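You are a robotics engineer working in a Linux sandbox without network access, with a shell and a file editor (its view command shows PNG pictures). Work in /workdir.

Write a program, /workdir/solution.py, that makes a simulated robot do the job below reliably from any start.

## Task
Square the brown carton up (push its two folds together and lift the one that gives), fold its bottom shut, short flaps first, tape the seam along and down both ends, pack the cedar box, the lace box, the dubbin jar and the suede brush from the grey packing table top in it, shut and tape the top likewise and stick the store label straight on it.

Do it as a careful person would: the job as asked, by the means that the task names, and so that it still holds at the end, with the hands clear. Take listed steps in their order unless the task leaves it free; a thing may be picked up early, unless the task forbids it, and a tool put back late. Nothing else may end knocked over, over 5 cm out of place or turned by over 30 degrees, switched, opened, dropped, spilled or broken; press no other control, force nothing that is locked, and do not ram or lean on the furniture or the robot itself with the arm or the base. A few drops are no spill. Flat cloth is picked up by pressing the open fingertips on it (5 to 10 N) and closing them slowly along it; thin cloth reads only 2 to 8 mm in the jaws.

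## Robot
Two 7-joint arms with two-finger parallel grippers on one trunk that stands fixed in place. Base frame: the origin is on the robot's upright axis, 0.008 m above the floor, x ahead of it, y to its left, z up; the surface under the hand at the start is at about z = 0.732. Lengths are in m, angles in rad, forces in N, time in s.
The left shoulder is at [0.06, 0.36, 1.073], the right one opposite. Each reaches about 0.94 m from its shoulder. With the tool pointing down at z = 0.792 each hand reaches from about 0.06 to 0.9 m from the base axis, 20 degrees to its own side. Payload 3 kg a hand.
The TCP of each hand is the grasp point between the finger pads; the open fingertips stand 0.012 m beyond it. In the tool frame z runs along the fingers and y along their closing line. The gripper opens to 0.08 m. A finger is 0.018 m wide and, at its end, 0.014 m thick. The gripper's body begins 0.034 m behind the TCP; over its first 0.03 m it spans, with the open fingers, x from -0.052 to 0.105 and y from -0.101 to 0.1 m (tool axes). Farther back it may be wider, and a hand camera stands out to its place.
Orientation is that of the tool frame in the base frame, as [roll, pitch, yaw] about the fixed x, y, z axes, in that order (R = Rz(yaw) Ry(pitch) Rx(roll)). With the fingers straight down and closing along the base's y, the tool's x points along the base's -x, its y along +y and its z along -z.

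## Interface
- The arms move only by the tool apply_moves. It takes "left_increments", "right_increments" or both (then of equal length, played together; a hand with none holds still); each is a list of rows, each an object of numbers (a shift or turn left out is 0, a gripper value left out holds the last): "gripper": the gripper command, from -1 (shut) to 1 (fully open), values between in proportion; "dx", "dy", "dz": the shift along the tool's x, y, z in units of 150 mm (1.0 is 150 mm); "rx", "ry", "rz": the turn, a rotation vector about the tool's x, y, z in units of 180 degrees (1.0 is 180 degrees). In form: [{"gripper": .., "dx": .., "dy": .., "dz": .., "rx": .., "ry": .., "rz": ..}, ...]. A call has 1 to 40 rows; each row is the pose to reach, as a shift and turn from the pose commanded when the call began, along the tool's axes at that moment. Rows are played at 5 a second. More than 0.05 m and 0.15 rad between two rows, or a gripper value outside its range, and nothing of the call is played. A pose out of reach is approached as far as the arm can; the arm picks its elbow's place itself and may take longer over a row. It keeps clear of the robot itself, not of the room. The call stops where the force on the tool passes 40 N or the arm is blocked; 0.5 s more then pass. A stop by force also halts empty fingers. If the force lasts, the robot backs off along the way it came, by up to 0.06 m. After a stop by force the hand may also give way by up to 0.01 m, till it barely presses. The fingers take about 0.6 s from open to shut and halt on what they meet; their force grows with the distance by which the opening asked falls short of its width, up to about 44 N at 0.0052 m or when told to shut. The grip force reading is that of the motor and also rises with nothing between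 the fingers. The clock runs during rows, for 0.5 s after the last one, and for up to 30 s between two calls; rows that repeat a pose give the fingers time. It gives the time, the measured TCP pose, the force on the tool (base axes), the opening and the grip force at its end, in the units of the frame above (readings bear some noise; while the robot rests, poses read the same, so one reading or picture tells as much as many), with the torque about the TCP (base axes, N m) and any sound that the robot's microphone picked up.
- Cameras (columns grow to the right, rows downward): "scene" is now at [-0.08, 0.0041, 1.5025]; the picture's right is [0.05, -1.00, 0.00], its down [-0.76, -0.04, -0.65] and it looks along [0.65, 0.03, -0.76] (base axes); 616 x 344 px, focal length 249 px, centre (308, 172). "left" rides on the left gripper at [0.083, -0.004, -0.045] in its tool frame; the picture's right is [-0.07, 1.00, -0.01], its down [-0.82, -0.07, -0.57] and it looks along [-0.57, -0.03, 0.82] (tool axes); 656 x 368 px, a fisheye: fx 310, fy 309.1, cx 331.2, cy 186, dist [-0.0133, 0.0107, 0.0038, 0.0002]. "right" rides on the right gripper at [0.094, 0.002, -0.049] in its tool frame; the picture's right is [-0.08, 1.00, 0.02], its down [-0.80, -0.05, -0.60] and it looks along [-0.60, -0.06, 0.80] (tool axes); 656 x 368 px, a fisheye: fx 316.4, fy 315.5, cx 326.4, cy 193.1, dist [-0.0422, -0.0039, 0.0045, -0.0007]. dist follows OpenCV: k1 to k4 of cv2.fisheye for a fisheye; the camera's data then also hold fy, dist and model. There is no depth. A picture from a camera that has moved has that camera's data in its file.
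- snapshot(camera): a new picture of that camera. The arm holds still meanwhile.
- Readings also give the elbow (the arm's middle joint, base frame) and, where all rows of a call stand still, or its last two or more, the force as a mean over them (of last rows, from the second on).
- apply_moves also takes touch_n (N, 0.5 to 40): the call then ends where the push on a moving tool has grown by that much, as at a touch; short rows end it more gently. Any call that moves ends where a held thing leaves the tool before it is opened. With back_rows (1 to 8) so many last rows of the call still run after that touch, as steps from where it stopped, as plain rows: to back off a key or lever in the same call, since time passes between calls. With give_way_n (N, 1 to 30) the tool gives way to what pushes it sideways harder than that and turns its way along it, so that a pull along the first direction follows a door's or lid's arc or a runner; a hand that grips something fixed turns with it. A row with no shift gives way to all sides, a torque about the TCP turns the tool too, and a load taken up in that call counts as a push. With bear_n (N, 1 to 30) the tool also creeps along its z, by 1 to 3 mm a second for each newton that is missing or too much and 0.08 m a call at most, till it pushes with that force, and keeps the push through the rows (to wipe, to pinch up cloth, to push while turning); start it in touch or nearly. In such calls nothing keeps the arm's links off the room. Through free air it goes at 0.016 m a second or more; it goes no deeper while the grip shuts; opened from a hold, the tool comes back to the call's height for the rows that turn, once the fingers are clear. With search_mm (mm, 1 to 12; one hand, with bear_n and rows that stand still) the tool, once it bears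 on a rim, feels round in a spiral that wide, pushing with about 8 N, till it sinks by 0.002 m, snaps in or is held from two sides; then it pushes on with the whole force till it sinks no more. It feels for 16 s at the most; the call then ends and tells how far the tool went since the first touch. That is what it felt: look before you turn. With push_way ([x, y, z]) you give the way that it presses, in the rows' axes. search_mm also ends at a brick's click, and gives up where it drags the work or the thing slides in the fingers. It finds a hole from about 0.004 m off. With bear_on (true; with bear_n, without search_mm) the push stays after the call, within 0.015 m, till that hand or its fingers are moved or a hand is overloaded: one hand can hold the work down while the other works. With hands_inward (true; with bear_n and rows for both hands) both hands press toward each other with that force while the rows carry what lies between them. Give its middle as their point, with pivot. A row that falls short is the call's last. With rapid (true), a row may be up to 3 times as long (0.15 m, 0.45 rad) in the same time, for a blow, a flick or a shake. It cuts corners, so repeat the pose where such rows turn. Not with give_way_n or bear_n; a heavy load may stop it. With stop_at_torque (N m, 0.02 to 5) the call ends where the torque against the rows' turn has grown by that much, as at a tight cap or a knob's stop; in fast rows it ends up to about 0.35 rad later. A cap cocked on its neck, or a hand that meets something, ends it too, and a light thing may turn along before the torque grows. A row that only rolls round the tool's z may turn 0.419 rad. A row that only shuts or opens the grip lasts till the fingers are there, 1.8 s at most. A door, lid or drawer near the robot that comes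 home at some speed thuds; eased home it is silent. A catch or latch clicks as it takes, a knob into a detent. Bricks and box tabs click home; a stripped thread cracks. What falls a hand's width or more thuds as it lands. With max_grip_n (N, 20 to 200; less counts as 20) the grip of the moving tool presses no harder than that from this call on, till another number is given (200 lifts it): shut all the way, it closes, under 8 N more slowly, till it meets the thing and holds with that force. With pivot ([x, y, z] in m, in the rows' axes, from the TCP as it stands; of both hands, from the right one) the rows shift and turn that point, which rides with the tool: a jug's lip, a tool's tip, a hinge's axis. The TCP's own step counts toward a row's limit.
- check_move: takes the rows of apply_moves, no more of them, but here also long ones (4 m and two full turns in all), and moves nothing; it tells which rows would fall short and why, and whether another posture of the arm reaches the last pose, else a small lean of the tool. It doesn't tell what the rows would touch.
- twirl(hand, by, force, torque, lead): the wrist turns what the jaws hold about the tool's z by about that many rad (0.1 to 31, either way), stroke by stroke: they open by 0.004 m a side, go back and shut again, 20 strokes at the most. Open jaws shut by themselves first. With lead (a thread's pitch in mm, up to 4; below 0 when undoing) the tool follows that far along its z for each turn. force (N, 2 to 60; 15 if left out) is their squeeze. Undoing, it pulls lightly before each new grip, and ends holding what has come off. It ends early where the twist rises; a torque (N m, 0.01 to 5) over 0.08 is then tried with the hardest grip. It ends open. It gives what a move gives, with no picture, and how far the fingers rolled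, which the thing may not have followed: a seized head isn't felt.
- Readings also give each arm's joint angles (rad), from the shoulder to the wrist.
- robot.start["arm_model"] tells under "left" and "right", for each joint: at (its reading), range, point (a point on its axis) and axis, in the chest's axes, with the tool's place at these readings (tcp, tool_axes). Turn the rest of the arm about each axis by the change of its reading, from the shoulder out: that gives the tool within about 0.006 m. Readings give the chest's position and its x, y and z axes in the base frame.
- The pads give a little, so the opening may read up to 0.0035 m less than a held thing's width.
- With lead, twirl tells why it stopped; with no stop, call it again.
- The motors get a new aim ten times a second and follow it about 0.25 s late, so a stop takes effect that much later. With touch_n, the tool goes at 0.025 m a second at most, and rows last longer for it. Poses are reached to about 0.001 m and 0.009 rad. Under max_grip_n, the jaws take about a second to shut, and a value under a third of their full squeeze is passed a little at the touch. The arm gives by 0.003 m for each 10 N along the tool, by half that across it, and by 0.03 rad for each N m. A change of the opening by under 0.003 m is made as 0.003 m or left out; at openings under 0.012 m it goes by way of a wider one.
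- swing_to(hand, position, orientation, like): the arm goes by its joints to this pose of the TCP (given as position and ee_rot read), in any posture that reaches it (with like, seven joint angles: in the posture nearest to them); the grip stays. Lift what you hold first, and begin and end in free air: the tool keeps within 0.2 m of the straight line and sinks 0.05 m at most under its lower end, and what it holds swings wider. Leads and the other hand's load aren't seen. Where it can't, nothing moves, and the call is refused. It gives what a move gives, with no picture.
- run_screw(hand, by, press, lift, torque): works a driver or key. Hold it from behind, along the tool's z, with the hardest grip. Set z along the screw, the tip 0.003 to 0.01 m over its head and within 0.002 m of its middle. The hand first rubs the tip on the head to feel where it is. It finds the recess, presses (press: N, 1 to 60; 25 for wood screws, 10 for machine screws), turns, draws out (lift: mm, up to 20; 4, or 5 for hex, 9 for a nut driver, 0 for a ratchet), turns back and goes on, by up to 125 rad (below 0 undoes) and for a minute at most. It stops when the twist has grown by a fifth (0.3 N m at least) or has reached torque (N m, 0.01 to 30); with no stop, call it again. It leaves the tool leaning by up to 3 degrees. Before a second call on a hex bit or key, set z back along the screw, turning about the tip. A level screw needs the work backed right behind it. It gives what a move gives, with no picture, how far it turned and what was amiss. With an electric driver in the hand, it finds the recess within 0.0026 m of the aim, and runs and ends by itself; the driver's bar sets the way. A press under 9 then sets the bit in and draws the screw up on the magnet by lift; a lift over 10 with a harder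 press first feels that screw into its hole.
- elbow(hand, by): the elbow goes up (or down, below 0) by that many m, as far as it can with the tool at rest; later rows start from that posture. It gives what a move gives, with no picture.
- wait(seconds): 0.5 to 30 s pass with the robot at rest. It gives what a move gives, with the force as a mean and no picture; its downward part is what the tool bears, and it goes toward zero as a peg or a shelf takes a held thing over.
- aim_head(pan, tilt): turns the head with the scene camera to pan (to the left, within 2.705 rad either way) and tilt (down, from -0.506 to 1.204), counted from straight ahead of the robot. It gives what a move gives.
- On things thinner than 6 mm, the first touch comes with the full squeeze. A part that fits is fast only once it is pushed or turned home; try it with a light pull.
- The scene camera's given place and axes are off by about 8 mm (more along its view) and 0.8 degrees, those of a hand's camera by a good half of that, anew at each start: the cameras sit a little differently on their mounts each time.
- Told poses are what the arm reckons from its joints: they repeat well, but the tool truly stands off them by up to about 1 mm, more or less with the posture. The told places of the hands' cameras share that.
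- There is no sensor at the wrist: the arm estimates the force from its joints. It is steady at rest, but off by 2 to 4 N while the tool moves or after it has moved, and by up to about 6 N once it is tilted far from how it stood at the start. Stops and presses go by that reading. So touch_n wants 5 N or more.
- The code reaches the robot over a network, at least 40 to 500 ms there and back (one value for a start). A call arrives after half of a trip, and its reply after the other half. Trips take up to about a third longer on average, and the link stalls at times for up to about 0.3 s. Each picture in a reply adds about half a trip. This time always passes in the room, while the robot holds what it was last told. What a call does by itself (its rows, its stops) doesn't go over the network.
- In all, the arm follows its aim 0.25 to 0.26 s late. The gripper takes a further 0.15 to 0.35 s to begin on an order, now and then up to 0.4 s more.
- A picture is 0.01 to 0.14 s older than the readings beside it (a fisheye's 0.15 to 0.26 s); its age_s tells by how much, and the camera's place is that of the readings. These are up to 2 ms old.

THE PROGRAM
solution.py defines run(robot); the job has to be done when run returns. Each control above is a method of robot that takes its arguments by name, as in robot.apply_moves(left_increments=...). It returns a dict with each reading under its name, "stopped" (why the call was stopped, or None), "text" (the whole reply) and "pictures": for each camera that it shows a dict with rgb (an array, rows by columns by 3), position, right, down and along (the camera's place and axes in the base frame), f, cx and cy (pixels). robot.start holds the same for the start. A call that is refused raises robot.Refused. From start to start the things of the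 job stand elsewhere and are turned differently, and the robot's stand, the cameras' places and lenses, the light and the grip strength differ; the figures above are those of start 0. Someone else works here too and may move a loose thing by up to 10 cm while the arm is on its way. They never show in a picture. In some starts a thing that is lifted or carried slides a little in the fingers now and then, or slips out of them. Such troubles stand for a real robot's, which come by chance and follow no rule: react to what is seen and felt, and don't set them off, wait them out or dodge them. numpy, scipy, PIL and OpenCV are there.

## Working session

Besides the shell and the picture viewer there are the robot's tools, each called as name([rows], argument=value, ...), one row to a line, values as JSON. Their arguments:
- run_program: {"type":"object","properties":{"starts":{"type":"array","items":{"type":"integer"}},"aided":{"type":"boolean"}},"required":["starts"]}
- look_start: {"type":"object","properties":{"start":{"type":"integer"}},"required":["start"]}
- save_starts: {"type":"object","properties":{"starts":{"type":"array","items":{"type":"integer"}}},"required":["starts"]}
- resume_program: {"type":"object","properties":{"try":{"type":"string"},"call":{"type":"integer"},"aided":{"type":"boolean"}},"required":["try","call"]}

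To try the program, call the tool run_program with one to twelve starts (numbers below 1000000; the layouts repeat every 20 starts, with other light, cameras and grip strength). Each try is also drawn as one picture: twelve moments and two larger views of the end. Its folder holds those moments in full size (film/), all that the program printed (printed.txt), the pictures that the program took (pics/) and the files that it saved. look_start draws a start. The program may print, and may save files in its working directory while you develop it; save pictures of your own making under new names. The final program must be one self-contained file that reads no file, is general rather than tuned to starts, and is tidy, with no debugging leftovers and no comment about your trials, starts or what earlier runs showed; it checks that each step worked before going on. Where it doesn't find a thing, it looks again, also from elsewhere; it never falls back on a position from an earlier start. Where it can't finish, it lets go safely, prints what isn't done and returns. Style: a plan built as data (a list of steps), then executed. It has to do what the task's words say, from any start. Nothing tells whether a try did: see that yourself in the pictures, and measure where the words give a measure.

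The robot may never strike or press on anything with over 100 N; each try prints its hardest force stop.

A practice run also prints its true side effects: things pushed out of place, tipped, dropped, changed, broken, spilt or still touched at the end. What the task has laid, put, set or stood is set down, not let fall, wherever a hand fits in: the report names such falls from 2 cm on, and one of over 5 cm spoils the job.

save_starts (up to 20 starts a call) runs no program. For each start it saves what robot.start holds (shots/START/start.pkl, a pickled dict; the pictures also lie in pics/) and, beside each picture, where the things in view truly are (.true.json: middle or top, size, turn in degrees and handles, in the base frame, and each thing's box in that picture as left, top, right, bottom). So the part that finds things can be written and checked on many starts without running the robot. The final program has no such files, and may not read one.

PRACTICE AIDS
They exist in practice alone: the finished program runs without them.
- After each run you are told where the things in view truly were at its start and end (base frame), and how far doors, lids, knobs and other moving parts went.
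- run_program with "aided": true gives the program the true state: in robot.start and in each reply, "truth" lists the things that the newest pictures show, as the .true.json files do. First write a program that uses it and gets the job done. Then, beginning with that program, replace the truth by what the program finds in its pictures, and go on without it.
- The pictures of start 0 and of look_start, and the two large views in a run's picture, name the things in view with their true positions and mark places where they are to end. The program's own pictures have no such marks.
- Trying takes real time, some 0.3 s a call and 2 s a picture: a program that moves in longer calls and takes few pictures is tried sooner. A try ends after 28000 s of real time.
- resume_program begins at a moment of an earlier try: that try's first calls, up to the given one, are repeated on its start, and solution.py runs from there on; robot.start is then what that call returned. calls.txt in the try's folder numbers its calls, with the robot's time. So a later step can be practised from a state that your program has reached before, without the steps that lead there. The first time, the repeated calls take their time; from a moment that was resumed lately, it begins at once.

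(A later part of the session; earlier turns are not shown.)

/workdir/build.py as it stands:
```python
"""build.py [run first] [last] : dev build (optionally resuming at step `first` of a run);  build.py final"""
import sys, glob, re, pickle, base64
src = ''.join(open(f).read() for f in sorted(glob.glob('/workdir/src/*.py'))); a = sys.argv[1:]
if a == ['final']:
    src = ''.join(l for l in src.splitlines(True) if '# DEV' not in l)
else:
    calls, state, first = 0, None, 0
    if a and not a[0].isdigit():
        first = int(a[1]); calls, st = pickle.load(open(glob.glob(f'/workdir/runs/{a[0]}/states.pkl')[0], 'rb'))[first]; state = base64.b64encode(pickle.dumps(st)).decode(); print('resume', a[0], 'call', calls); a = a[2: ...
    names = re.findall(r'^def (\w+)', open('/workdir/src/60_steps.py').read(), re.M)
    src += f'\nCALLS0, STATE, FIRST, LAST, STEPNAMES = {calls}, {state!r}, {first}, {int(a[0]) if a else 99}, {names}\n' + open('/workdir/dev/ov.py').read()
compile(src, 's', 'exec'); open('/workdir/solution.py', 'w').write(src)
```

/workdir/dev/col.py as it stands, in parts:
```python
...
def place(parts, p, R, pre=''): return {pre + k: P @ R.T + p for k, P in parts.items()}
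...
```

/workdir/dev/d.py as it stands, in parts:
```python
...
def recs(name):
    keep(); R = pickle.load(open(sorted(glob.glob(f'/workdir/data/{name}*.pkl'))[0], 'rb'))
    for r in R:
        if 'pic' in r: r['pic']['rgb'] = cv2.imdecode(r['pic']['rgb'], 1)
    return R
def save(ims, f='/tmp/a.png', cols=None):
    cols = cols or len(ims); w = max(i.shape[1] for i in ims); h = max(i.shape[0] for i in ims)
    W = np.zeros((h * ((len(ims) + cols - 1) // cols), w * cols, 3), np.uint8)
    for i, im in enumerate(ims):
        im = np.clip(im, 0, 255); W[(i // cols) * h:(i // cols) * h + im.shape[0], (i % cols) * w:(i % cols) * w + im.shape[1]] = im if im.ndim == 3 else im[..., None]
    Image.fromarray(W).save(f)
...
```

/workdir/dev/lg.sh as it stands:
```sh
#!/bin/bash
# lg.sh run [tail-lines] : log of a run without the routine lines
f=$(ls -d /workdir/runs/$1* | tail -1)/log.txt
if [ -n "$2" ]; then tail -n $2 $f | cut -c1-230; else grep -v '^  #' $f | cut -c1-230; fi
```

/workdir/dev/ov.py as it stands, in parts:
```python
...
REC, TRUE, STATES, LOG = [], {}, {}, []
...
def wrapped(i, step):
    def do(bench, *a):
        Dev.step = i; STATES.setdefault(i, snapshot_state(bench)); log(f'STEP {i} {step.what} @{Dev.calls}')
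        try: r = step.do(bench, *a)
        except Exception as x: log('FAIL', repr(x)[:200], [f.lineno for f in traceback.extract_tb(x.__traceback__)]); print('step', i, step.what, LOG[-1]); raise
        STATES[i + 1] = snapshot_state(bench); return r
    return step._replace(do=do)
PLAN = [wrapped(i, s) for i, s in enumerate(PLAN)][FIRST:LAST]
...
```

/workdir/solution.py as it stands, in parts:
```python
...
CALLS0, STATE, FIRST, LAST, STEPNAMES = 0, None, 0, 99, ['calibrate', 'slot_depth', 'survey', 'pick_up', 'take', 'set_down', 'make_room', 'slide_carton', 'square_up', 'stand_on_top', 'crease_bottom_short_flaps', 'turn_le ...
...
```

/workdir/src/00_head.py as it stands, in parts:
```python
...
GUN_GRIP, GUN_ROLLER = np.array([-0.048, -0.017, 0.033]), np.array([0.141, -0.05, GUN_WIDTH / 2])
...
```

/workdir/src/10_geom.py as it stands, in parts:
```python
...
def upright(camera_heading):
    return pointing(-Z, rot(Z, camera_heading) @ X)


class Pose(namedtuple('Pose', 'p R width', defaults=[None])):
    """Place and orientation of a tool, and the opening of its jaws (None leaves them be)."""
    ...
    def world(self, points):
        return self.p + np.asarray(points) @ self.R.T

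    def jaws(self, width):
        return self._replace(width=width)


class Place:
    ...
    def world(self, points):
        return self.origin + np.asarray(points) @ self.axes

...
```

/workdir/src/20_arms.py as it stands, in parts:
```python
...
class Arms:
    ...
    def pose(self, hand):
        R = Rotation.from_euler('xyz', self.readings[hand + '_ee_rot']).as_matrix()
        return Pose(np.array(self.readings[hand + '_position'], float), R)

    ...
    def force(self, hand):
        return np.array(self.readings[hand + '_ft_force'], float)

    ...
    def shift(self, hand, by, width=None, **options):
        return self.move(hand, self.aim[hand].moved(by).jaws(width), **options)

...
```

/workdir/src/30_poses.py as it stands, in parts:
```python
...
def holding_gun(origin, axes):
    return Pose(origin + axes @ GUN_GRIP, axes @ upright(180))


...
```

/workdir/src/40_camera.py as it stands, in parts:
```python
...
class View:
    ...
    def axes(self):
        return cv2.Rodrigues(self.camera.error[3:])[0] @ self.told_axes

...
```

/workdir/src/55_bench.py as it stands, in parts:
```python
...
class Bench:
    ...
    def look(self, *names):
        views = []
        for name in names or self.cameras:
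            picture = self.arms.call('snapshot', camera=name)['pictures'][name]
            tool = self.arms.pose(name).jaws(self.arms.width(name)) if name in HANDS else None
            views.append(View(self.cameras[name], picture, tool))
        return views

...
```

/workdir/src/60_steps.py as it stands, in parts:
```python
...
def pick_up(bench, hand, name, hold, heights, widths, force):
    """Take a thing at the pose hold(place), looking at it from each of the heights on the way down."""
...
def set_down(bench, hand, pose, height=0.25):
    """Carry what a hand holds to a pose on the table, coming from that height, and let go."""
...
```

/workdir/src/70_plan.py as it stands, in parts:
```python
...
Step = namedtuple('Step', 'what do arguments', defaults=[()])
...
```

```bash
cd /workdir; dev/lg.sh 070 140 | cut -c1-170
```

```text
STEP 0 find the things @0
  #1 t3 L1171 l* [0.379 0.471 1.15 ] F[0 0 0] w79.9 r* [ 0.38 -0.47  1.15] F[-1  0  0] w79.9 
  #5 t8 L1177 l* [0.503 0.141 1.04 ] F[0 0 1] w79.9 r* [ 0.484 -0.198  1.04 ] F[-1  0  0] w79.9 
  #8 t12 L1179 l* [0.441 0.11  1.01 ] F[1 0 2] w79.9 r* [ 0.426 -0.16   1.011] F[-1  0  0] w79.9 
  #11 t16 L1185 l* [ 0.534 -0.024  0.888] F[-1 -1  1] w0.0 r* [ 0.534 -0.264  1.054] F[-1  0  0] w79.9 
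  #12 t18 L1186 l* [ 0.534 -0.024  0.778] F[1 0 1] w0.0 r [ 0.534 -0.264  1.054] F[-2 -1  0] w79.9 
  #13 t20 L1187 l* [ 0.534 -0.025  0.769] F[ 0 -1  2] w0.0 r [ 0.535 -0.264  1.054] F[-1  0  0] w79.9 stopped in row 8 (left hand): the force on the tool changed by as mu
  #14 t22 L1188 l* [ 0.535 -0.025  0.769] F[-2 -1 10] w0.0 r [ 0.534 -0.264  1.054] F[-1 -1  0] w79.9 
  #15 t24 L1190 l* [ 0.534 -0.023  1.039] F[ 1 -1  0] w0.0 r [ 0.535 -0.264  1.054] F[-1 -1  0] w79.9 
FIND tape gun [ 0.548 -0.292  2.979] [2.9  0.88] [-1.  0.]
FIND label [  0.486  -0.476 166.291] [3.2  0.94] [-0. -1.]
FIND suede brush [ 0.475  0.4   46.286] [0.95 0.65] [ 2. -3.]
FIND cedar box [  0.622   0.435 -29.961] [0.74 0.77] [-0. -4.]
FIND lace box [  0.64    0.247 -72.975] [0.66 0.65] [ 1. -3.]
FIND dubbin jar [  0.483   0.304 -17.939] [0.9  0.78] [ 0. -1.]
STEP 1 make room on the table @15
  #16 t30 L1242 l [ 0.534 -0.024  1.038] F[1 0 0] w0.0 r* [ 0.379 -0.47   1.149] F[0 1 0] w79.9 
  #17 t33 L1209 l* [0.639 0.254 0.887] F[-1 -1  1] w79.9 r [ 0.379 -0.47   1.149] F[-2  0 -1] w79.9 
FIND lace box [  0.64    0.248 -72.683] [0.8  0.83] [ 1. -2.]
  #19 t35 L1209 l* [0.638 0.256 0.817] F[0 0 2] w79.9 r [ 0.379 -0.47   1.149] F[0 0 0] w79.9 
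FIND lace box [  0.641   0.249 -72.799] [0.77 0.49] [ 2. -1.]
  #21 t37 L1210 l* [0.639 0.256 0.802] F[0 0 2] w64.0 r [ 0.379 -0.47   1.149] F[-1  0  0] w79.9 
  #22 t39 L1211 l* [0.639 0.256 0.766] F[-1  0  2] w64.0 r [ 0.379 -0.47   1.149] F[-1  0  0] w79.9 
  #23 t42 L1212 l* [0.639 0.256 0.766] F[-1  0  2] w38.8 r [ 0.379 -0.47   1.149] F[-1  0  0] w79.9 
  #24 t43 L1251 l* [0.638 0.256 0.831] F[ 0  2 -2] w38.8 r [ 0.379 -0.47   1.149] F[-1  0  0] w79.9 
  #25 t45 L1231 l* [0.724 0.245 0.782] F[ 0 -1  0] w38.8 r [ 0.379 -0.47   1.149] F[-1  0  0] w79.9 
  #26 t48 L1232 l* [0.724 0.245 0.767] F[-1  0  1] w38.8 r [ 0.379 -0.47   1.149] F[-1  0  0] w79.9 
  #27 t49 L1233 l* [0.724 0.245 0.767] F[-1  0  2] w63.8 r [ 0.379 -0.47   1.149] F[-1  0  0] w79.9 
  #28 t51 L1234 l* [0.724 0.246 1.035] F[-1  0  0] w63.8 r [ 0.379 -0.47   1.149] F[0 0 0] w79.9 
STEP 2 slide the flat carton clear @28
  #29 t55 L1260 l* [0.535 0.214 1.054] F[1 0 0] w79.8 r* [ 0.535 -0.264  1.054] F[-2  0  0] w79.9 
  #33 t59 L1271 l* [0.556 0.073 0.78 ] F[ 0 -1  0] w0.0 r* [ 0.516 -0.121  0.779] F[-1  0  0] w0.0 
  #34 t61 L1272 l* [0.556 0.074 0.767] F[ 0 -1  2] w0.0 r* [ 0.516 -0.122  0.768] F[-2  0  2] w0.0 
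  #35 t67 L1273 l* [0.55  0.146 0.767] F[4 0 8] w0.0 r* [ 0.593 -0.047  0.769] F[-3  0  7] w0.0 
  #36 t69 L1274 l* [0.549 0.145 1.029] F[0 0 0] w0.0 r* [ 0.591 -0.048  1.031] F[-1  0  0] w0.0 
  #37 t71 L1260 l* [0.535 0.216 1.054] F[ 0 -1  1] w79.8 r* [ 0.536 -0.264  1.054] F[-1  1  0] w79.8 
STEP 3 square the carton up @40
  #41 t73 L1280 l* [0.566 0.288 1.055] F[0 0 1] w79.8 r* [ 0.567 -0.193  1.054] F[-2  0  1] w79.8 
  #45 t77 L1281 l* [0.503 0.243 0.787] F[1 0 1] w0.0 r* [ 0.631 -0.147  0.79 ] F[-2  1  0] w0.0 
  #46 t79 L1282 l* [0.504 0.24  0.762] F[ 0 -1  2] w0.0 r* [ 0.63  -0.146  0.765] F[-2  0  0] w0.0 
  #47 t82 L1283 l* [0.507 0.232 0.757] F[-4 14  5] w0.0 r* [ 0.629 -0.14   0.761] F[  2 -13   0] w0.0 
  #48 t84 L1284 l* [0.507 0.232 0.757] F[-8 23  6] w0.0 r* [ 0.629 -0.137  0.784] F[  5 -20   1] w0.0 
  #49 t93 L1285 l* [0.523 0.183 0.905] F[ 0  2 -2] w0.0 r* [ 0.591 -0.025  0.91 ] F[-2 -2 -1] w0.0 
  #50 t95 L1285 l* [0.523 0.183 0.917] F[ 2 -1 -2] w0.0 r* [ 0.592 -0.025  0.922] F[-1 -1 -1] w0.0 
  #51 t98 L1289 l* [0.5   0.148 0.939] F[1 0 0] w0.0 r* [ 0.616 -0.08   0.943] F[-2 -1  0] w0.0 
  #52 t104 L1291 l* [0.478 0.19  0.76 ] F[0 1 6] w0.0 r* [ 0.622 -0.091  0.896] F[-2  1 -1] w0.0 
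  #53 t106 L1292 l* [0.478 0.19  0.761] F[1 0 0] w0.0 r* [ 0.635 -0.116  0.912] F[-2  0  0] w0.0 
  #54 t107 L1293 l* [0.471 0.203 0.781] F[ 1  0 -1] w0.0 r* [ 0.642 -0.13   0.931] F[-2  0 -1] w0.0 
  #55 t109 L1294 l* [0.471 0.203 1.034] F[ 0 -1 -2] w0.0 r* [ 0.641 -0.13   1.034] F[-2  0 -1] w0.0 
  #56 t111 L1296 l* [0.551 0.29  1.054] F[-1 -1  0] w79.9 r* [ 0.55  -0.19   1.053] F[0 0 0] w79.7 
CARTON seen [0.574 0.045] [-66.8  53.2] agr 0.87 | true [0.574 0.045 0.807] front [0.556, 0.086, 0.745] yaw -67.0 tilt 0 bw=126 lw=54 rw=54
STEP 4 stand it bottom up @59
  #60 t113 L1309 l* [0.575 0.285 1.054] F[0 0 0] w79.9 r* [ 0.574 -0.195  1.053] F[-1  1  0] w79.7 
CARTON seen [0.574 0.044] [-66.6  53.1] agr 0.92 | true [0.574 0.045 0.807] front [0.556, 0.086, 0.745] yaw -67.0 tilt 0 bw=126 lw=54 rw=54
  #64 t119 L1312 l [0.574 0.285 1.054] F[1 0 0] w79.9 r* [ 0.436 -0.014  0.87 ] F[-3  2  0] w39.8 
  #65 t121 L1314 l [0.574 0.285 1.054] F[ 0 -1  1] w79.9 r* [0.477 0.003 0.87 ] F[-4  1 -1] w39.8 
  #66 t123 L1315 l [0.574 0.285 1.054] F[ 0 -1  1] w79.9 r* [0.478 0.003 0.87 ] F[-4  1 -1] w3.4 
  #67 t128 L1317 l [0.574 0.285 1.054] F[0 0 0] w79.9 r* [0.612 0.048 0.99 ] F[-2  0  0] w3.4 
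  #68 t130 L1318 l [0.574 0.285 1.054] F[0 0 0] w79.9 r* [0.613 0.047 0.978] F[-1  0  0] w3.4 
  #69 t132 L1319 l [0.574 0.285 1.054] F[0 0 0] w79.9 r* [0.613 0.047 0.978] F[-1  0  2] w40.5 
  #70 t133 L1320 l [0.575 0.285 1.054] F[0 0 1] w79.9 r* [0.613 0.047 1.048] F[0 0 0] w40.5 
  #71 t135 L1322 l* [0.55  0.29  1.054] F[1 1 0] w79.9 r* [ 0.55  -0.19   1.054] F[-1  0  0] w79.9 
CARTON seen [0.544 0.033] [-92.9  67.9  -0.2   3.1  -0.2  -1.8] agr 0.77 | true [0.542 0.034 0.87 ] front [0.472, 0.065, 0.87] yaw -93.0 tilt 90 bw=111 lw=69 rw=69
STEP 5 fold the short bottom flaps @74
  #75 t137 L1326 l* [0.545 0.273 1.055] F[0 1 0] w79.9 r* [ 0.544 -0.207  1.054] F[-1  0 -1] w79.9 
CARTON seen [0.544 0.033] [-93.   67.9  -0.    4.7  -0.2  -1.7] agr 0.76 | true [0.542 0.034 0.87 ] front [0.472, 0.065, 0.87] yaw -93.0 tilt 90 bw=111 lw=69 rw=69
  #79 t143 L1327 l* [0.543 0.176 0.959] F[3 0 1] w0.0 r* [ 0.529 -0.108  0.959] F[-4 -1 -1] w0.0 
  #80 t150 L1328 l* [0.542 0.138 0.961] F[ 2 -2  0] w0.0 r* [ 0.531 -0.071  0.962] F[-4  0 -1] w0.0 
  #81 t152 L1329 l* [0.545 0.2   1.04 ] F[ 2 -1  0] w0.0 r* [ 0.527 -0.134  1.039] F[-4 -1 -1] w0.0 
  #82 t156 L1330 l* [0.544 0.273 1.054] F[ 0 -2 -1] w79.9 r* [ 0.544 -0.208  1.054] F[0 0 0] w79.9 
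CARTON seen [0.545 0.032] [-92.5  86.1  -0.2  63.    2.4  61.7] agr 0.80 | true [0.543 0.033 0.87 ] front [0.467, 0.04, 0.87] yaw -93.0 tilt 90 bw=93 lbf=59 lw=87 rbf=58 
STEP 6 turn the seam toward the robot @85
  #86 t160 L1341 l [0.544 0.273 1.054] F[1 0 1] w79.9 r* [0.469 0.036 1.016] F[-1  1  1] w40.0 
  #87 t163 L1342 l [0.544 0.273 1.054] F[ 0 -1  0] w79.9 r* [0.47  0.037 0.977] F[-1  0 -1] w40.0 
  #88 t165 L1343 l [0.544 0.273 1.054] F[ 0 -1  0] w79.9 r* [0.47  0.037 0.977] F[-1  0  0] w3.4 
  #89 t170 L1344 l [0.544 0.273 1.054] F[0 0 0] w79.9 r* [ 0.547 -0.026  0.992] F[-1  0 -1] w3.4 
  #90 t172 L1345 l [0.544 0.273 1.054] F[0 0 0] w79.9 r* [ 0.547 -0.026  0.977] F[-2  0  1] w3.4 
  #91 t173 L1346 l [0.544 0.273 1.054] F[0 0 0] w79.9 r* [ 0.547 -0.026  0.977] F[-2  0  1] w30.4 
  #92 t175 L1347 l [0.544 0.273 1.054] F[1 0 1] w79.9 r* [ 0.547 -0.026  1.046] F[-1  0 -1] w30.4 
  #93 t178 L1349 l* [0.551 0.29  1.055] F[0 0 0] w79.9 r* [ 0.55  -0.19   1.054] F[ 0  0 -1] w79.7 
CARTON seen [0.553 0.049] [-4.  87.9  0.2 63.6 -2.3 62.3] agr 0.80 | true [0.552 0.051 0.87 ] front [0.543, -0.026, 0.87] yaw -3.0 tilt 90 bw=93 lbf=58 lw=87 rbf=58 rw=87
STEP 7 fold the long bottom flaps @96
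  #97 t181 L1371 l* [0.556 0.089 0.982] F[1 0 2] w79.9 r* [ 0.576 -0.056  1.022] F[-3 -1 -1] w79.7 
  #98 t183 L1373 l* [0.557 0.089 0.924] F[1 0 5] w79.9 r [ 0.576 -0.056  1.022] F[-3 -1 -1] w79.7 
  #99 t187 L1374 l [0.557 0.089 0.924] F[ 1 -1  5] w79.9 r* [0.582 0.012 0.98 ] F[-4  0  6] w79.7 
  #100 t189 L1375 l* [0.556 0.09  1.052] F[ 0  0 -1] w79.9 r [0.582 0.012 0.979] F[-4  0  5] w79.8 
  #101 t192 L1376 l [0.556 0.09  1.052] F[ 0 -1  1] w79.9 r* [0.583 0.022 0.937] F[0 1 5] w79.5 
  #102 t193 L1377 l [0.556 0.089 1.052] F[ 0 -1  0] w79.9 r* [0.583 0.023 0.936] F[-5  2 12] w79.5 
  #103 t196 L1378 l* [0.56  0.152 1.021] F[2 1 0] w79.9 r [0.583 0.023 0.936] F[-5  2 14] w79.5 
  #104 t201 L1379 l* [0.557 0.079 0.94 ] F[ 2  4 16] w79.9 r [0.583 0.022 0.936] F[-6 -3 14] w79.5 
  #105 t204 L1380 l* [0.558 0.118 1.001] F[ 2 -1 -1] w79.9 r* [ 0.577 -0.024  0.998] F[-4  0 -1] w79.7 
  #106 t205 L1381 l* [0.56  0.138 1.037] F[ 2  1 -1] w79.9 r* [ 0.575 -0.044  1.035] F[-3  0 -2] w79.7 
  #107 t207 L1383 l* [0.553 0.289 1.055] F[0 0 0] w79.9 r* [ 0.554 -0.191  1.053] F[-2 -1  1] w79.7 
CARTON seen [0.541 0.037] [-4.5 87.4 54.3 90.  41.5 90. ] agr 0.86 | true [0.542 0.038 0.87 ] front [0.533, -0.039, 0.87] yaw -4.0 tilt 90 bbf=44 bw=92 fbf=52 lbf=89 lw=8
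STEP 8 tape the bottom @110
  #111 t212 L1209 l [0.553 0.289 1.055] F[ 1 -1  0] w79.9 r* [ 0.501 -0.311  0.976] F[-1  1  0] w79.7 
FIND tape gun [ 0.55  -0.293  2.221] [2.88 0.78] [ 1. -1.]
  #113 t214 L1209 l [0.553 0.289 1.055] F[0 0 0] w79.9 r* [ 0.503 -0.311  0.875] F[-1  1  0] w79.7 
FIND tape gun [ 0.548 -0.293  2.319] [2.82 0.66] [-1. -1.]
  #115 t215 L1210 l [0.553 0.289 1.055] F[0 0 0] w79.9 r* [ 0.501 -0.312  0.81 ] F[-1  0  0] w49.7 
  #116 t218 L1211 l [0.553 0.289 1.055] F[-1  0  1] w79.9 r* [ 0.502 -0.311  0.775] F[-1  1  0] w49.7 
  #117 t220 L1212 l [0.553 0.289 1.055] F[-1  0  1] w79.9 r* [ 0.502 -0.311  0.775] F[0 0 0] w22.0 
  #118 t222 L1392 l [0.553 0.289 1.055] F[0 0 0] w79.9 r* [ 0.501 -0.313  1.033] F[-1  0 -4] w22.0 
  #119 t223 L1399 l* [0.541 0.277 1.054] F[1 0 1] w79.9 r [ 0.501 -0.312  1.033] F[-1  0 -3] w22.0 
CARTON seen [0.543 0.037] [-4.4 87.7 54.7 90.  50.1 90. ] agr 0.90 | true [0.542 0.038 0.87 ] front [0.533, -0.039, 0.87] yaw -4.0 tilt 90 bbf=44 bw=92 fbf=52 lbf=89 lw=8
  #122 t228 L1405 l* [0.479 0.041 0.997] F[ 1 -1 -1] w79.9 r [ 0.501 -0.312  1.033] F[-2  0 -4] w22.0 
  #123 t230 L1406 l* [0.48  0.041 0.945] F[0 0 9] w34.9 r [ 0.501 -0.312  1.033] F[-2  0 -3] w22.0 
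  #124 t231 L1407 l* [0.48  0.041 0.937] F[ 0  0 10] w34.2 r [ 0.501 -0.312  1.033] F[-2  0 -3] w22.0 
  #125 t233 L1408 l* [0.479 0.041 0.936] F[-1  1 15] w34.2 r [ 0.501 -0.312  1.033] F[-2  0 -3] w22.0 
  #126 t238 L1409 l [0.479 0.041 0.936] F[-2  1 15] w34.2 r* [ 0.697 -0.179  1.156] F[-7  0 -8] w22.0 
  #127 t241 L1410 l [0.479 0.041 0.936] F[-2  1 14] w34.2 r* [0.708 0.022 1.062] F[-6  0 -7] w22.0 
  #128 t244 L1411 l [0.479 0.04  0.936] F[-2  1 15] w34.2 r* [0.687 0.022 1.063] F[-2 -1 -6] w22.3 
  #129 t247 L1412 l [0.479 0.04  0.936] F[-2  0 15] w34.2 r* [0.673 0.024 1.127] F[-6  0 -7] w22.0 
  #130 t250 L1413 l [0.479 0.04  0.936] F[-2  1 15] w34.2 r* [0.588 0.03  1.125] F[-6 -1 -7] w22.0 
  #131 t251 L1414 l* [0.479 0.041 0.961] F[ 0 -1  0] w35.3 r [0.588 0.03  1.126] F[-5  1 -4] w22.0 
  #132 t253 L1415 l* [0.495 0.242 1.011] F[ 2 -2 -1] w35.1 r [0.588 0.03  1.125] F[-6  0 -4] w22.0 
  #133 t259 L1417 l [0.495 0.241 1.011] F[ 0 -1  1] w35.1 r* [0.31  0.051 1.074] F[-6  0 -7] w22.0 
  #134 t264 L1418 l* [0.592 0.025 0.961] F[0 1 0] w60.1 r [0.309 0.051 1.074] F[-7 -1 -7] w22.0 
  #135 t266 L1419 l* [0.592 0.025 0.939] F[-1 -1  8] w60.2 r [0.309 0.051 1.074] F[-7  0 -7] w22.0 
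  #136 t267 L1420 l* [0.592 0.025 0.936] F[-3 -2 14] w60.2 r [0.309 0.051 1.074] F[-7  0 -7] w22.0 
  #137 t270 L1421 l [0.592 0.025 0.936] F[-3 -1 14] w60.2 r* [0.275 0.054 1.052] F[-7  0 -6] w22.0 
  #138 t272 L1422 l [0.592 0.025 0.936] F[-3 -1 14] w60.2 r* [0.286 0.053 1.053] F[-6  0 -7] w22.0 
  #139 t274 L1423 l [0.592 0.025 0.936] F[-2 -1 14] w60.2 r* [0.286 0.053 1.007] F[-6  0 -6] w22.0 
  #140 t277 L1424 l [0.592 0.025 0.936] F[-2 -1 14] w60.2 r* [0.285 0.052 1.129] F[-6  0 -8] w22.0 
  #141 t278 L1425 l* [0.592 0.026 0.97 ] F[ 1  0 -1] w60.1 r [0.286 0.053 1.129] F[-7  0 -8] w22.0 
  #142 t280 L1427 l* [0.542 0.277 1.055] F[ 1 -1  1] w79.9 r [0.285 0.053 1.129] F[-6 -1 -7] w22.0 
  #143 t283 L1428 l [0.542 0.277 1.054] F[0 0 0] w79.9 r* [ 0.416 -0.158  1.16 ] F[-5  0 -7] w22.0 
  #144 t284 L1231 l [0.543 0.277 1.054] F[0 0 1] w79.9 r* [ 0.421 -0.167  1.151] F[-6  0 -7] w22.0  right hand out of reach, approached as far as the arm can: row 2 (row 
FAIL Blocked('out of reach') [1596, 1429, 1231, 333, 328]
```

```bash
cd /workdir && cat dev/e35.py | tail -45; echo ------; cat dev/e36.py | tail -25; grep -n "ROLLER\|def gun\|def Gm\|def tp" dev/*.py | head -20
```

```text
    def L1(a, up=0.0, de=0.047):
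        t = np.interp(a, [-20, 20, 57, 90], [0, 33, 33, 13]); R = lean(s, t, -s)
        edge = arc(top - 0.075 * s + de * e, s, a, np.interp(a, [-25, -10], [0.076, 0.065]), 0.0035 + 0.018 * np.sin(np.radians(max(0, a + t - 90))))
        return (edge - R @ [-0.009, 0, np.interp(a, [-25, -10], [0.0, 0.011])] + up * Z, R, 0.08)
    def L2(a, up=0.0, de=-0.085, t=30):
        R = lean(e, t, -e)
        edge = arc(top + 0.075 * s + de * e, -s, a, np.interp(a, [-5, 10, 30, 70], [0.076, 0.066, 0.066, 0.055]), 0.0035)
        return (edge - R @ [0.009, 0.02, np.interp(a, [-5, 10], [-0.002, 0.011])] + up * Z, R, 0.04)
    def bear(h, n, w):
        p, R = b.cmd[h]; b.go(**{h: [(p, R, w)]}, hold=5, bear_n=n, bear_on=True, push_way=list(map(float, R.T @ -Z))); print('bear', b.pose(h)[0] - p, b.last['text'][:160].replace('\n', '|'))
        b.cmd[h] = (b.pose(h)[0] - 0.0003 * n * Z, R)
    b.go(right=[L1(a) for a in (57, 68, 79, 90)] + [L1(90, -0.003)], step=0.008, hold=1); print(fl())
    bear('right', 14, 0.08); print(fl())
    b.go(left=[L2(-80, 0.12), L2(-80, 0.025)])
    for aa in ((-60, -45, -30, -15, 0), (15, 30, 45), (60, 75, 90)):
        b.go(left=[L2(a) for a in aa], step=0.01, hold=1); print(aa[-1], fl())
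    b.go(left=[L2(90, -0.005)], step=0.002, hold=1); print(fl())
    b.go(right=[L1(90, 0.03), ([0.58, -0.33, 1.0], DOWN, 0.06)]); print(fl(('scene', 'left')), b.pose('right')[0] - b.cmd['right'][0]); b.cmd['right'] = b.pose('right')
    b.go(left=[L2(90, -0.005, t=t) for t in (24, 18, 12)], turn=0.05, hold=1); print(fl()); bear('left', 14, 0.04)
    d = allt(b, ('scene', 'right')); g = d['red tape gun']; G = rot(Z, g['yaw']); R = G @ DOWN; p = np.array(g['centre']) + G @ [-0.048, -0.017, 0.004]
    b.go(right=[(p + 0.1 * Z, R, 0.06), (p + 0.03 * Z, R, 0.06)]); b.go(right=[(p, R, 0.06)], step=0.006); b.go(right=[(p, R, 0)], hold=4)
    b.go(right=[(p + 0.2 * Z, R, 0)]); print(b.last['right_gripper_width'])
    b.go(right=[(*gunpose(top + 0.15 * e - 0.2 * s + 0.03 * Z, e, 88)[2:], 0), (*gunpose(top + 0.15 * e + 0.0 * Z, e, 88)[2:], 0)], hold=2); print(fl(('scene', 'left')))
    c, e, d = where(b, zt); s = np.cross(Z, e); top = c + 0.106 * Z; r = 0.0125; W = 0.1135; print(c, e)
    def G(x, z, p=88): return (*gunpose(top + x * e + z * Z, e, p)[2:], 0)
    def roller():
        p, R = b.pose('right'); return p + R @ DOWN.T @ np.array([0.189, -0.033, -0.004]) - top
    b.go(right=[G(W + r + 0.02, -0.055)], step=0.015); b.go(right=[G(W + r + 0.003, -0.055)], step=0.006, hold=1); print('pre', *FF(b), b.last['right_moment'], roller())
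    b.go(right=[G(W + r - 0.009, -0.055)], step=0.003, hold=2); print('press', *FF(b), b.last['right_moment'], roller(), fl())
    b.go(right=[G(W + r - 0.009, -0.004)], step=0.008, hold=1); print('up', *FF(b), roller())
    b.go(right=[G(W - 0.007 + (r - 0.002) * np.cos(a), -0.002 + r * np.sin(a)) for a in np.radians([22, 45, 67, 90])], step=0.005, hold=1); print('corner', *FF(b), roller())
    b.go(right=[G(0.02, r - 0.002)], step=0.01, hold=1); print('top', *FF(b), roller(), fl())
    p, R = b.cmd['left']; b.go(left=[(p + 0.03 * Z, R)], step=0.01); b.go(left=[(p + [-0.03, 0.2, 0.06], R)]); b.cmd['left'] = b.pose('left'); print(fl())
    b.go(right=[G(-0.02, r - 0.003, 70), G(-0.06, r - 0.005, 52), G(-W + 0.004, r - 0.007, 40)], step=0.012, hold=1); print('near', *FF(b), roller(), fl())
    Rs = lean(-s, 10, s); q = top + 0.05 * e + 0.0 * s - Rs @ [0.009, 0, 0.011]
    b.go(left=[(q + 0.2 * s + 0.06 * Z, Rs, 0.06), (q + 0.03 * Z, Rs, 0.06)]); b.go(left=[(q, Rs, 0.06)], step=0.005); bear('left', 14, 0.06); print(fl())
    b.go(right=[G(-W + 0.006 - r * np.sin(a), -0.007 + r * np.cos(a), 40) for a in np.radians([22, 45, 67, 90])], step=0.005, hold=1); print('corner', *FF(b), roller())
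    b.go(right=[G(-W - r + 0.006, -0.058, 35)], step=0.008, hold=1); print('down', *FF(b), roller(), fl())
    b.go(right=[G(-W - r - 0.02, -0.05, 35), G(-W - r - 0.03, 0.05, 45)], step=0.015)
    b.go(left=[(q + 0.05 * Z, Rs, 0.08), (q + 0.15 * Z + 0.05 * s, Rs, 0.08)]); b.cmd['left'] = b.pose('left')
    p, R, g = G(-W - r - 0.03, 0.05, 45); b.go(right=[(p - 0.25 * s, R, g)]); print(fl(('left', 'scene')))
    for eye, at in (([0.74, 0.1, 0.98], [0.65, -0.03, 0.82]), ([0.36, 0.05, 0.97], [0.48, -0.03, 0.82])):
        q, Q = lookpose('left', np.array(eye), at, down=Z)
        try: b.swing('left', q, Q); d = allt(b, ('left',))
        except Exception as x: print(x)
------
def run(robot):
    b = Bot(robot); zt = 0.737
    e = rot(Z, -3) @ X; s = np.cross(Z, e); top = np.array([0.565, -0.028, zt + 0.106]); r = 0.0125; W = 0.1135
    def fl(cams=('scene',)):
        d = allt(b, cams); return f" {d.get('brown carton', {}).get('centre')} {d.get('brown carton', {}).get('yaw')} F {FF(b)[0]} {FF(b)[1]} {b.last['right_gripper_width']}"
    def G(x, z, p=88): return (*gunpose(top + x * e + z * Z, e, p)[2:], 0)
    def roller():
        p, R = b.pose('right'); return p + R @ DOWN.T @ np.array([0.189, -0.033, -0.004]) - top
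    b.cmd['right'] = G(-W + 0.004, r - 0.007, 40)[:2]
    b.go(right=[G(-W - 0.008, r - 0.007, 40), G(-W - r - 0.005, -0.002, 38), G(-W - r - 0.005, -0.005, 35)], step=0.005, hold=1); print('out', *FF(b), roller())
    b.go(right=[G(-W - r + 0.006, -0.005, 35)], step=0.003, hold=1); print('in', *FF(b), roller(), fl())
    b.go(right=[G(-W - r + 0.006, -0.05, 35)], step=0.008, hold=1); print('down', *FF(b), roller(), fl())
    b.go(right=[G(-W - r - 0.02, -0.05, 35), G(-W - r - 0.02, 0.05, 45)], step=0.015)
    q, Rs = b.cmd['left']
    b.go(left=[(q + 0.05 * Z, Rs, 0.08), (q + 0.15 * Z + 0.15 * s, Rs, 0.08)]); b.cmd['left'] = b.pose('left')
    Gr = rot(Z, -44); R = Gr @ DOWN; p = np.array([0.55, -0.37, 0.766]) + Gr @ [-0.048, -0.017, 0.004]
    b.go(right=[G(0.05, 0.06, 60), (p + 0.2 * Z, R, 0), (p + 0.02 * Z, R, 0)]); b.go(right=[(p, R, 0)], step=0.002, hold=2); print(*FF(b)); b.go(right=[(p, R, 0.06)], hold=3); b.go(right=[(p + 0.2 * Z, R, 0.08)])
    q, Q = lookpose('left', np.array([0.36, 0.05, 0.97]), [0.48, -0.03, 0.82], down=Z); b.swing('left', q, Q); b.note(robot.wait(seconds=0.5)); d = allt(b, ('left', 'scene'))
    b.swing('left', [0.5, 0.3, 1.05], DOWN); print(d['red tape gun']); l = d['store label']; print(l)
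    lx = rot(Z, l['yaw']) @ X; c = np.array(l['centre'])
    for k in (np.cross(Z, lx), -lx):
        k = k if k @ [-1, -1, 0] > 0 else -k
        b.go(right=[(c + 0.1 * Z, lean(k, 0, k), 0.08)], hold=1); d = allt(b, ('right',))
    print([k for k in d])
dev/col.py:25:def gun():
dev/d.py:48:def tplace(x, turn=0): return Place([*x['centre'][:2], x['foot_top_z'][0]], x['yaw'] + turn)
dev/e4.py:12:    def Gm(pitch): return rot(Y, pitch) @ np.column_stack([X, Z, -Y])
dev/e5.py:5:    def Gm(pitch): return rot(Y, pitch) @ np.column_stack([X, Z, -Y])
dev/k1.py:4:def gunpose(roller, e, p):
dev/lib0.py:107:def gunpose(roller, e, p, dz=0.004):
```

View /workdir/runs/070_start104/film.png

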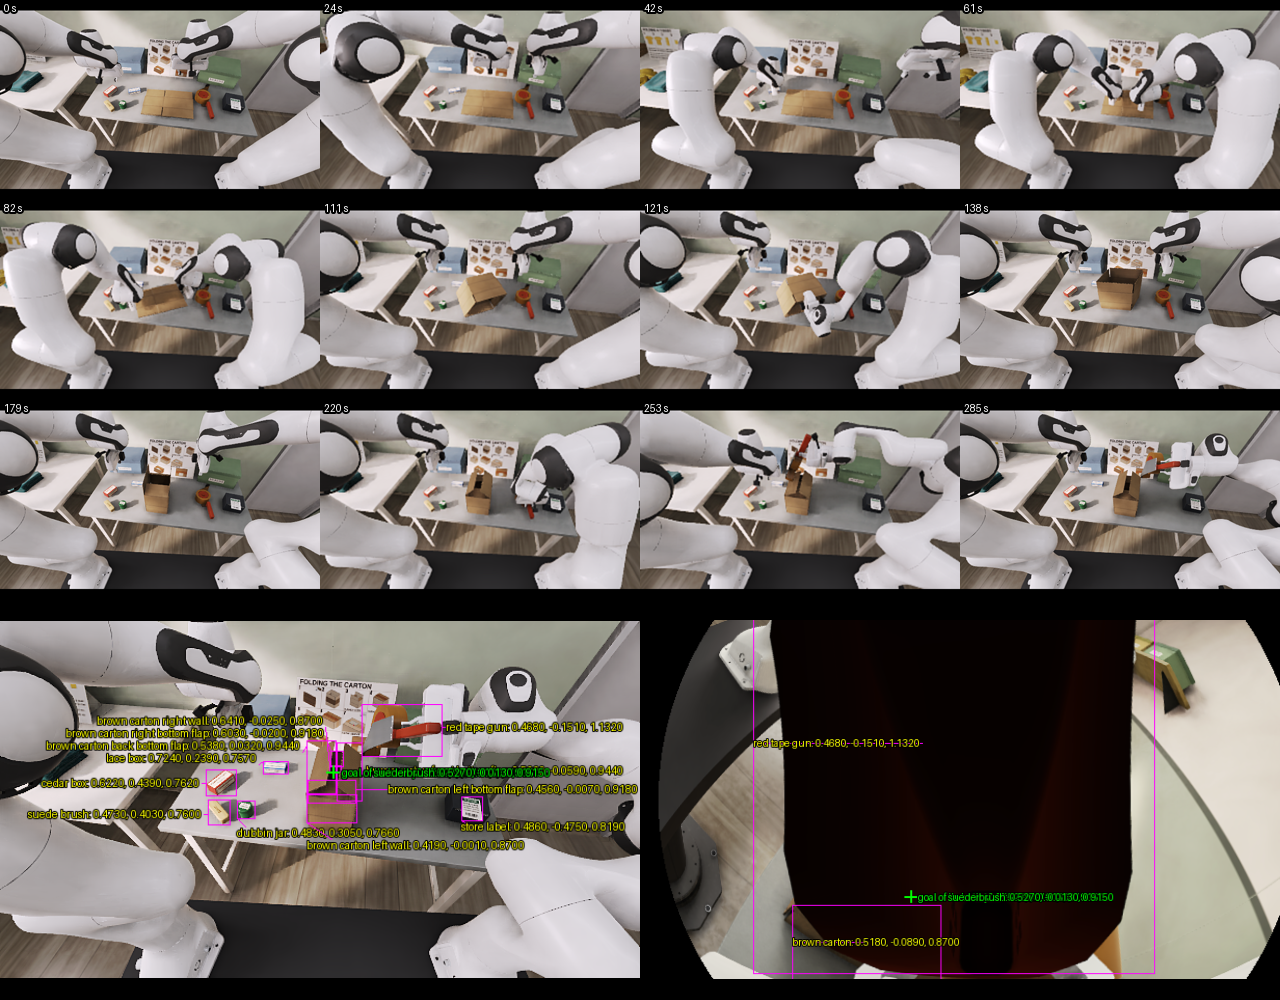

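```bash
cd /workdir && cat > /tmp/t.py <<'E'
exec(open('/workdir/dev/d.py').read())
R=recs('070')
for r in R:
    g=r['truth'].get('red tape gun')
    if g and r['call']>108: print(r['call'],r['cam'],{k:v for k,v in g.items() if k not in('name','box')}, r['tool'] and (r['tool'][0]))
r=[r for r in R if r['cam']=='right'][-1]; p=Pose(*r['tool']); print('gun centre by hand', p.world((np.array([0,0,.029])-GUN_GRIP)@upright(180)))
ims=[np.array(Image.open(f).convert('RGB')) for f in sorted(glob.glob('/workdir/runs/070*/film/*'))[-2:]]; print(ims[0].shape)
L=[r for r in R if r['cam']=='left'][-1]['pic']['rgb']
h,w=ims[0].shape[:2]
save([cv2.resize(i[int(h*.1):int(h*.65),int(w*.35):int(w*.7)],(656,580),interpolation=cv2.INTER_CUBIC) for i in ims[:1]]+[L])
E
python3 /tmp/t.py
```

```text
109 right {'centre': [0.549, -0.292, 0.773], 'size': [0.307, 0.125, 0.058], 'yaw': 2.0, 'tilt': 0, 'foot_top_z': [0.744, 0.802], 'handles': [[0.456, -0.313, 0.773]]} [ 0.5536 -0.191   1.0531]
110 scene {'centre': [0.549, -0.292, 0.773], 'size': [0.307, 0.125, 0.058], 'yaw': 2.0, 'tilt': 0, 'foot_top_z': [0.744, 0.802], 'handles': [[0.456, -0.313, 0.773]]} None
112 right {'centre': [0.549, -0.292, 0.773], 'size': [0.307, 0.125, 0.058], 'yaw': 2.0, 'tilt': 0, 'foot_top_z': [0.744, 0.802], 'handles': [[0.456, -0.313, 0.773]]} [ 0.5011 -0.3114  0.976 ]
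114 right {'centre': [0.549, -0.292, 0.773], 'size': [0.307, 0.125, 0.058], 'yaw': 2.0, 'tilt': 0, 'foot_top_z': [0.744, 0.802], 'handles': [[0.456, -0.313, 0.773]]} [ 0.5033 -0.3111  0.875 ]
120 left {'centre': [0.545, -0.293, 1.011], 'size': [0.307, 0.125, 0.058], 'yaw': 2.0, 'tilt': 22, 'foot_top_z': [0.926, 1.097], 'handles': [[0.459, -0.314, 1.047]]} [0.5414 0.2772 1.0545]
121 scene {'centre': [0.545, -0.293, 1.011], 'size': [0.307, 0.125, 0.058], 'yaw': 2.0, 'tilt': 22, 'foot_top_z': [0.926, 1.097], 'handles': [[0.459, -0.314, 1.047]]} None
145 left {'centre': [0.468, -0.151, 1.132], 'size': [0.307, 0.125, 0.058], 'yaw': 20.0, 'tilt': 99, 'foot_top_z': [0.982, 1.281], 'handles': [[0.389, -0.176, 1.178]]} [0.5426 0.2769 1.0544]
146 right {'centre': [0.468, -0.151, 1.132], 'size': [0.307, 0.125, 0.058], 'yaw': 20.0, 'tilt': 99, 'foot_top_z': [0.982, 1.281], 'handles': [[0.389, -0.176, 1.178]]} [ 0.4207 -0.1672  1.1506]
147 scene {'centre': [0.468, -0.151, 1.132], 'size': [0.307, 0.125, 0.058], 'yaw': 20.0, 'tilt': 99, 'foot_top_z': [0.982, 1.281], 'handles': [[0.389, -0.176, 1.178]]} None
gun centre by hand [ 0.4682 -0.1688  1.1318]
(400, 640, 3)
```

View /tmp/a.png

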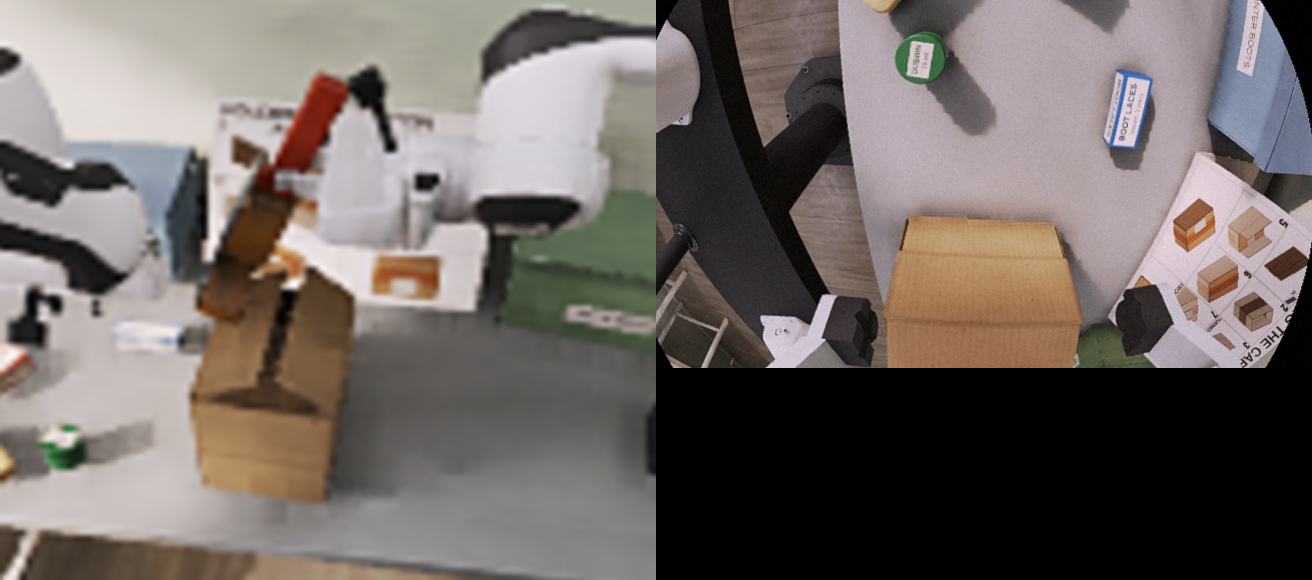

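```bash
cd /workdir
python3 - <<'E'
s=open('build.py').read()
s=s.replace("import sys,","import os, sys,").replace("compile(src","if os.environ.get('EXP'): src += open(os.environ['EXP']).read() + \"\\nSTEPNAMES.append('exp'); PLAN = (PLAN if LAST < 99 else []) + [wrapped(98, Step('exp', exp))]\\n\"\ncompile(src")
open('build.py','w').write(s)
E
cat > dev/x1.py <<'E'

def exp(bench):
    arms = bench.arms
    def show(t):
        bench.look('scene'); g = TRUE['red tape gun']; o = arms.readings; p = arms.pose('right')
        print(t, 'tilt', g['tilt'], 'in hand', p.R.T @ (g['centre'] - p.p), 'grip', o['right_grasp_force'], 'F', arms.force('right'), 'M tool', p.R.T @ o['right_moment'])
    for k in range(2):
        pick_up(bench, 'right', 'tape gun', lambda place: holding_gun(place.origin, place.axes.T).jaws(0.05), (0.2, 0.1), (0.015, 0.03), 200)
        show('gripped'); arms.shift('right', 0.03 * Z, step=0.005); show('3cm'); arms.shift('right', 0.08 * Z, step=0.01); show('11cm')
        arms.shift('right', 0.15 * Z); show('26cm')
        set_down(bench, 'right', bench.carried['right'], 0.1)
E
EXP=dev/x1.py python3 build.py 070_start104 8
```

```text
resume 070_start104 call 110
```

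resume_program(try="070_start104", call=110, aided=true)

```text
start 104: the program ran to its end; ended at 267 s after 37 calls; force stops 0; side effects: none; picture: runs/071_start104/film.png
truly, at the start (base frame, m): brown carton middle [0.541, 0.052, 0.745], turned -94.0 degrees; cedar box middle [0.622, 0.439, 0.762], turned -30.0 degrees; brown carton inside top [0.496, 0.055, 0.822], turned -94.0 degrees; lace box middle [0.639, 0.25, 0.757], turned 108.0 degrees; dubbin jar middle [0.483, 0.305, 0.766], turned 76.0 degrees; suede brush middle [0.473, 0.403, 0.76], turned 45.0 degrees; store label middle [0.486, -0.475, 0.819], turned -104.0 degrees; brown carton back wall middle [0.529, -0.098, 0.755], turned to 178.0 degrees (shut 90.0, open 0.0); brown carton back top flap middle [0.618, -0.105, 0.755], turned to 0.0 degrees (shut 90.0, open 0.0); brown carton back bottom flap middle [0.441, -0.091, 0.755], turned to 0.0 degrees (shut 90.0, open 0.0); red tape gun middle [0.549, -0.292, 0.773], turned 2.0 degrees; brown carton front top flap middle [0.629, 0.045, 0.745], turned to 0.0 degrees (shut 90.0, open 0.0); brown carton left wall middle [0.544, 0.087, 0.752], turned to 2.0 degrees (shut 90.0, open 0.0); brown carton front bottom flap middle [0.452, 0.059, 0.745], turned to 0.0 degrees (shut 90.0, open 0.0); brown carton left top flap middle [0.628, 0.08, 0.752], turned to 0.0 degrees (shut 90.0, open 0.0); brown carton left bottom flap middle [0.459, 0.093, 0.752], turned to 0.0 degrees (shut 90.0, open 0.0)
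truly, at the end (base frame, m): brown carton middle [0.533, -0.039, 0.87], turned -4.0 degrees; cedar box middle [0.622, 0.439, 0.762], turned -30.0 degrees; brown carton inside top [0.539, 0.038, 0.915], turned -4.0 degrees; lace box middle [0.724, 0.239, 0.757], turned 86.0 degrees; dubbin jar middle [0.483, 0.305, 0.766], turned 76.0 degrees; suede brush middle [0.473, 0.403, 0.76], turned 45.0 degrees; store label middle [0.486, -0.475, 0.819], turned -104.0 degrees; brown carton back bottom flap middle [0.549, 0.087, 0.948], turned to 44.2 degrees (shut 90.0, open 0.0); brown carton back wall middle [0.551, 0.114, 0.87], turned to 92.4 degrees (shut 90.0, open 0.0); red tape gun middle [0.552, -0.292, 0.773], turned 3.0 degrees; brown carton left bottom flap middle [0.469, 0.042, 0.918], turned to 88.7 degrees (shut 90.0, open 0.0); brown carton right bottom flap middle [0.616, 0.033, 0.918], turned to 88.5 degrees (shut 90.0, open 0.0); label feeder middle [0.523, -0.484, 0.781], turned -104.0 degrees; brown carton front bottom flap middle [0.536, -0.009, 0.944], turned to 52.5 degrees (shut 90.0, open 0.0); brown carton back top flap middle [0.551, 0.114, 0.781], turned to -0.4 degrees (shut 90.0, open 0.0); brown carton left wall middle [0.431, 0.046, 0.87], turned to 87.6 degrees (shut 90.0, open 0.0)
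truly, parts that move: brown carton back wall turns from 90 (shut) to 0 (open) degrees: 178 at the start, 58.3 to 178 on the way, 92.4 at the end; brown carton back top flap turns from 90 (shut) to 0 (open) degrees: 0 at the start, -0.4 to 0.9 on the way, -0.4 at the end; brown carton back bottom flap turns from 90 (shut) to 0 (open) degrees: 0 at the start, -1.9 to 87.1 on the way, 44.2 at the end; brown carton front top flap turns from 90 (shut) to 0 (open) degrees: 0 at the start, 0 to 8.5 on the way, 1.3 at the end; brown carton left wall turns from 90 (shut) to 0 (open) degrees: 2 at the start, 2 to 121.7 on the way, 87.6 at the end; brown carton front bottom flap turns from 90 (shut) to 0 (open) degrees: 0 at the start, -2.4 to 90.3 on the way, 52.5 at the end; brown carton left top flap turns from 90 (shut) to 0 (open) degrees: 0 at the start, 0 to 0.1 on the way, 0.1 at the end; brown carton left bottom flap turns from 90 (shut) to 0 (open) degrees: 0 at the start, 0 to 96.4 on the way, 88.7 at the end
gripped tilt 0 in hand [-0.049  0.017  0.004] grip 26.9 F [-1.7  0.9 -0.2] M tool [ 0.264 -0.288 -0.269]
3cm tilt 0 in hand [-0.05   0.017  0.005] grip 27.3 F [-1.6 -0.3 -3.6] M tool [ 0.183  0.159 -0.089]
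11cm tilt 24 in hand [-0.044  0.017  0.025] grip 27.4 F [-1.  -0.9 -4.4] M tool [ 0.067  0.293 -0.089]
26cm tilt 25 in hand [-0.044  0.017  0.026] grip 27.1 F [-1.3  0.4 -3.4] M tool [ 0.152  0.187 -0.03 ]
gripped tilt 0 in hand [-0.049  0.017  0.005] grip 26.8 F [-3.8 -0.2  3.7] M tool [-0.326  0.084 -0.349]
3cm tilt 1 in hand [-0.048  0.017  0.005] grip 27.3 F [-0.8 -0.4 -5. ] M tool [ 0.018  0.07  -0.23 ]
11cm tilt 25 in hand [-0.044  0.018  0.027] grip 26.7 F [-0.7  0.6 -3.6] M tool [ 0.144  0.156 -0.23 ]
26cm tilt 25 in hand [-0.044  0.017  0.027] grip 27.0 F [-1.   0.9 -4. ] M tool [ 0.213  0.17  -0.209]
```

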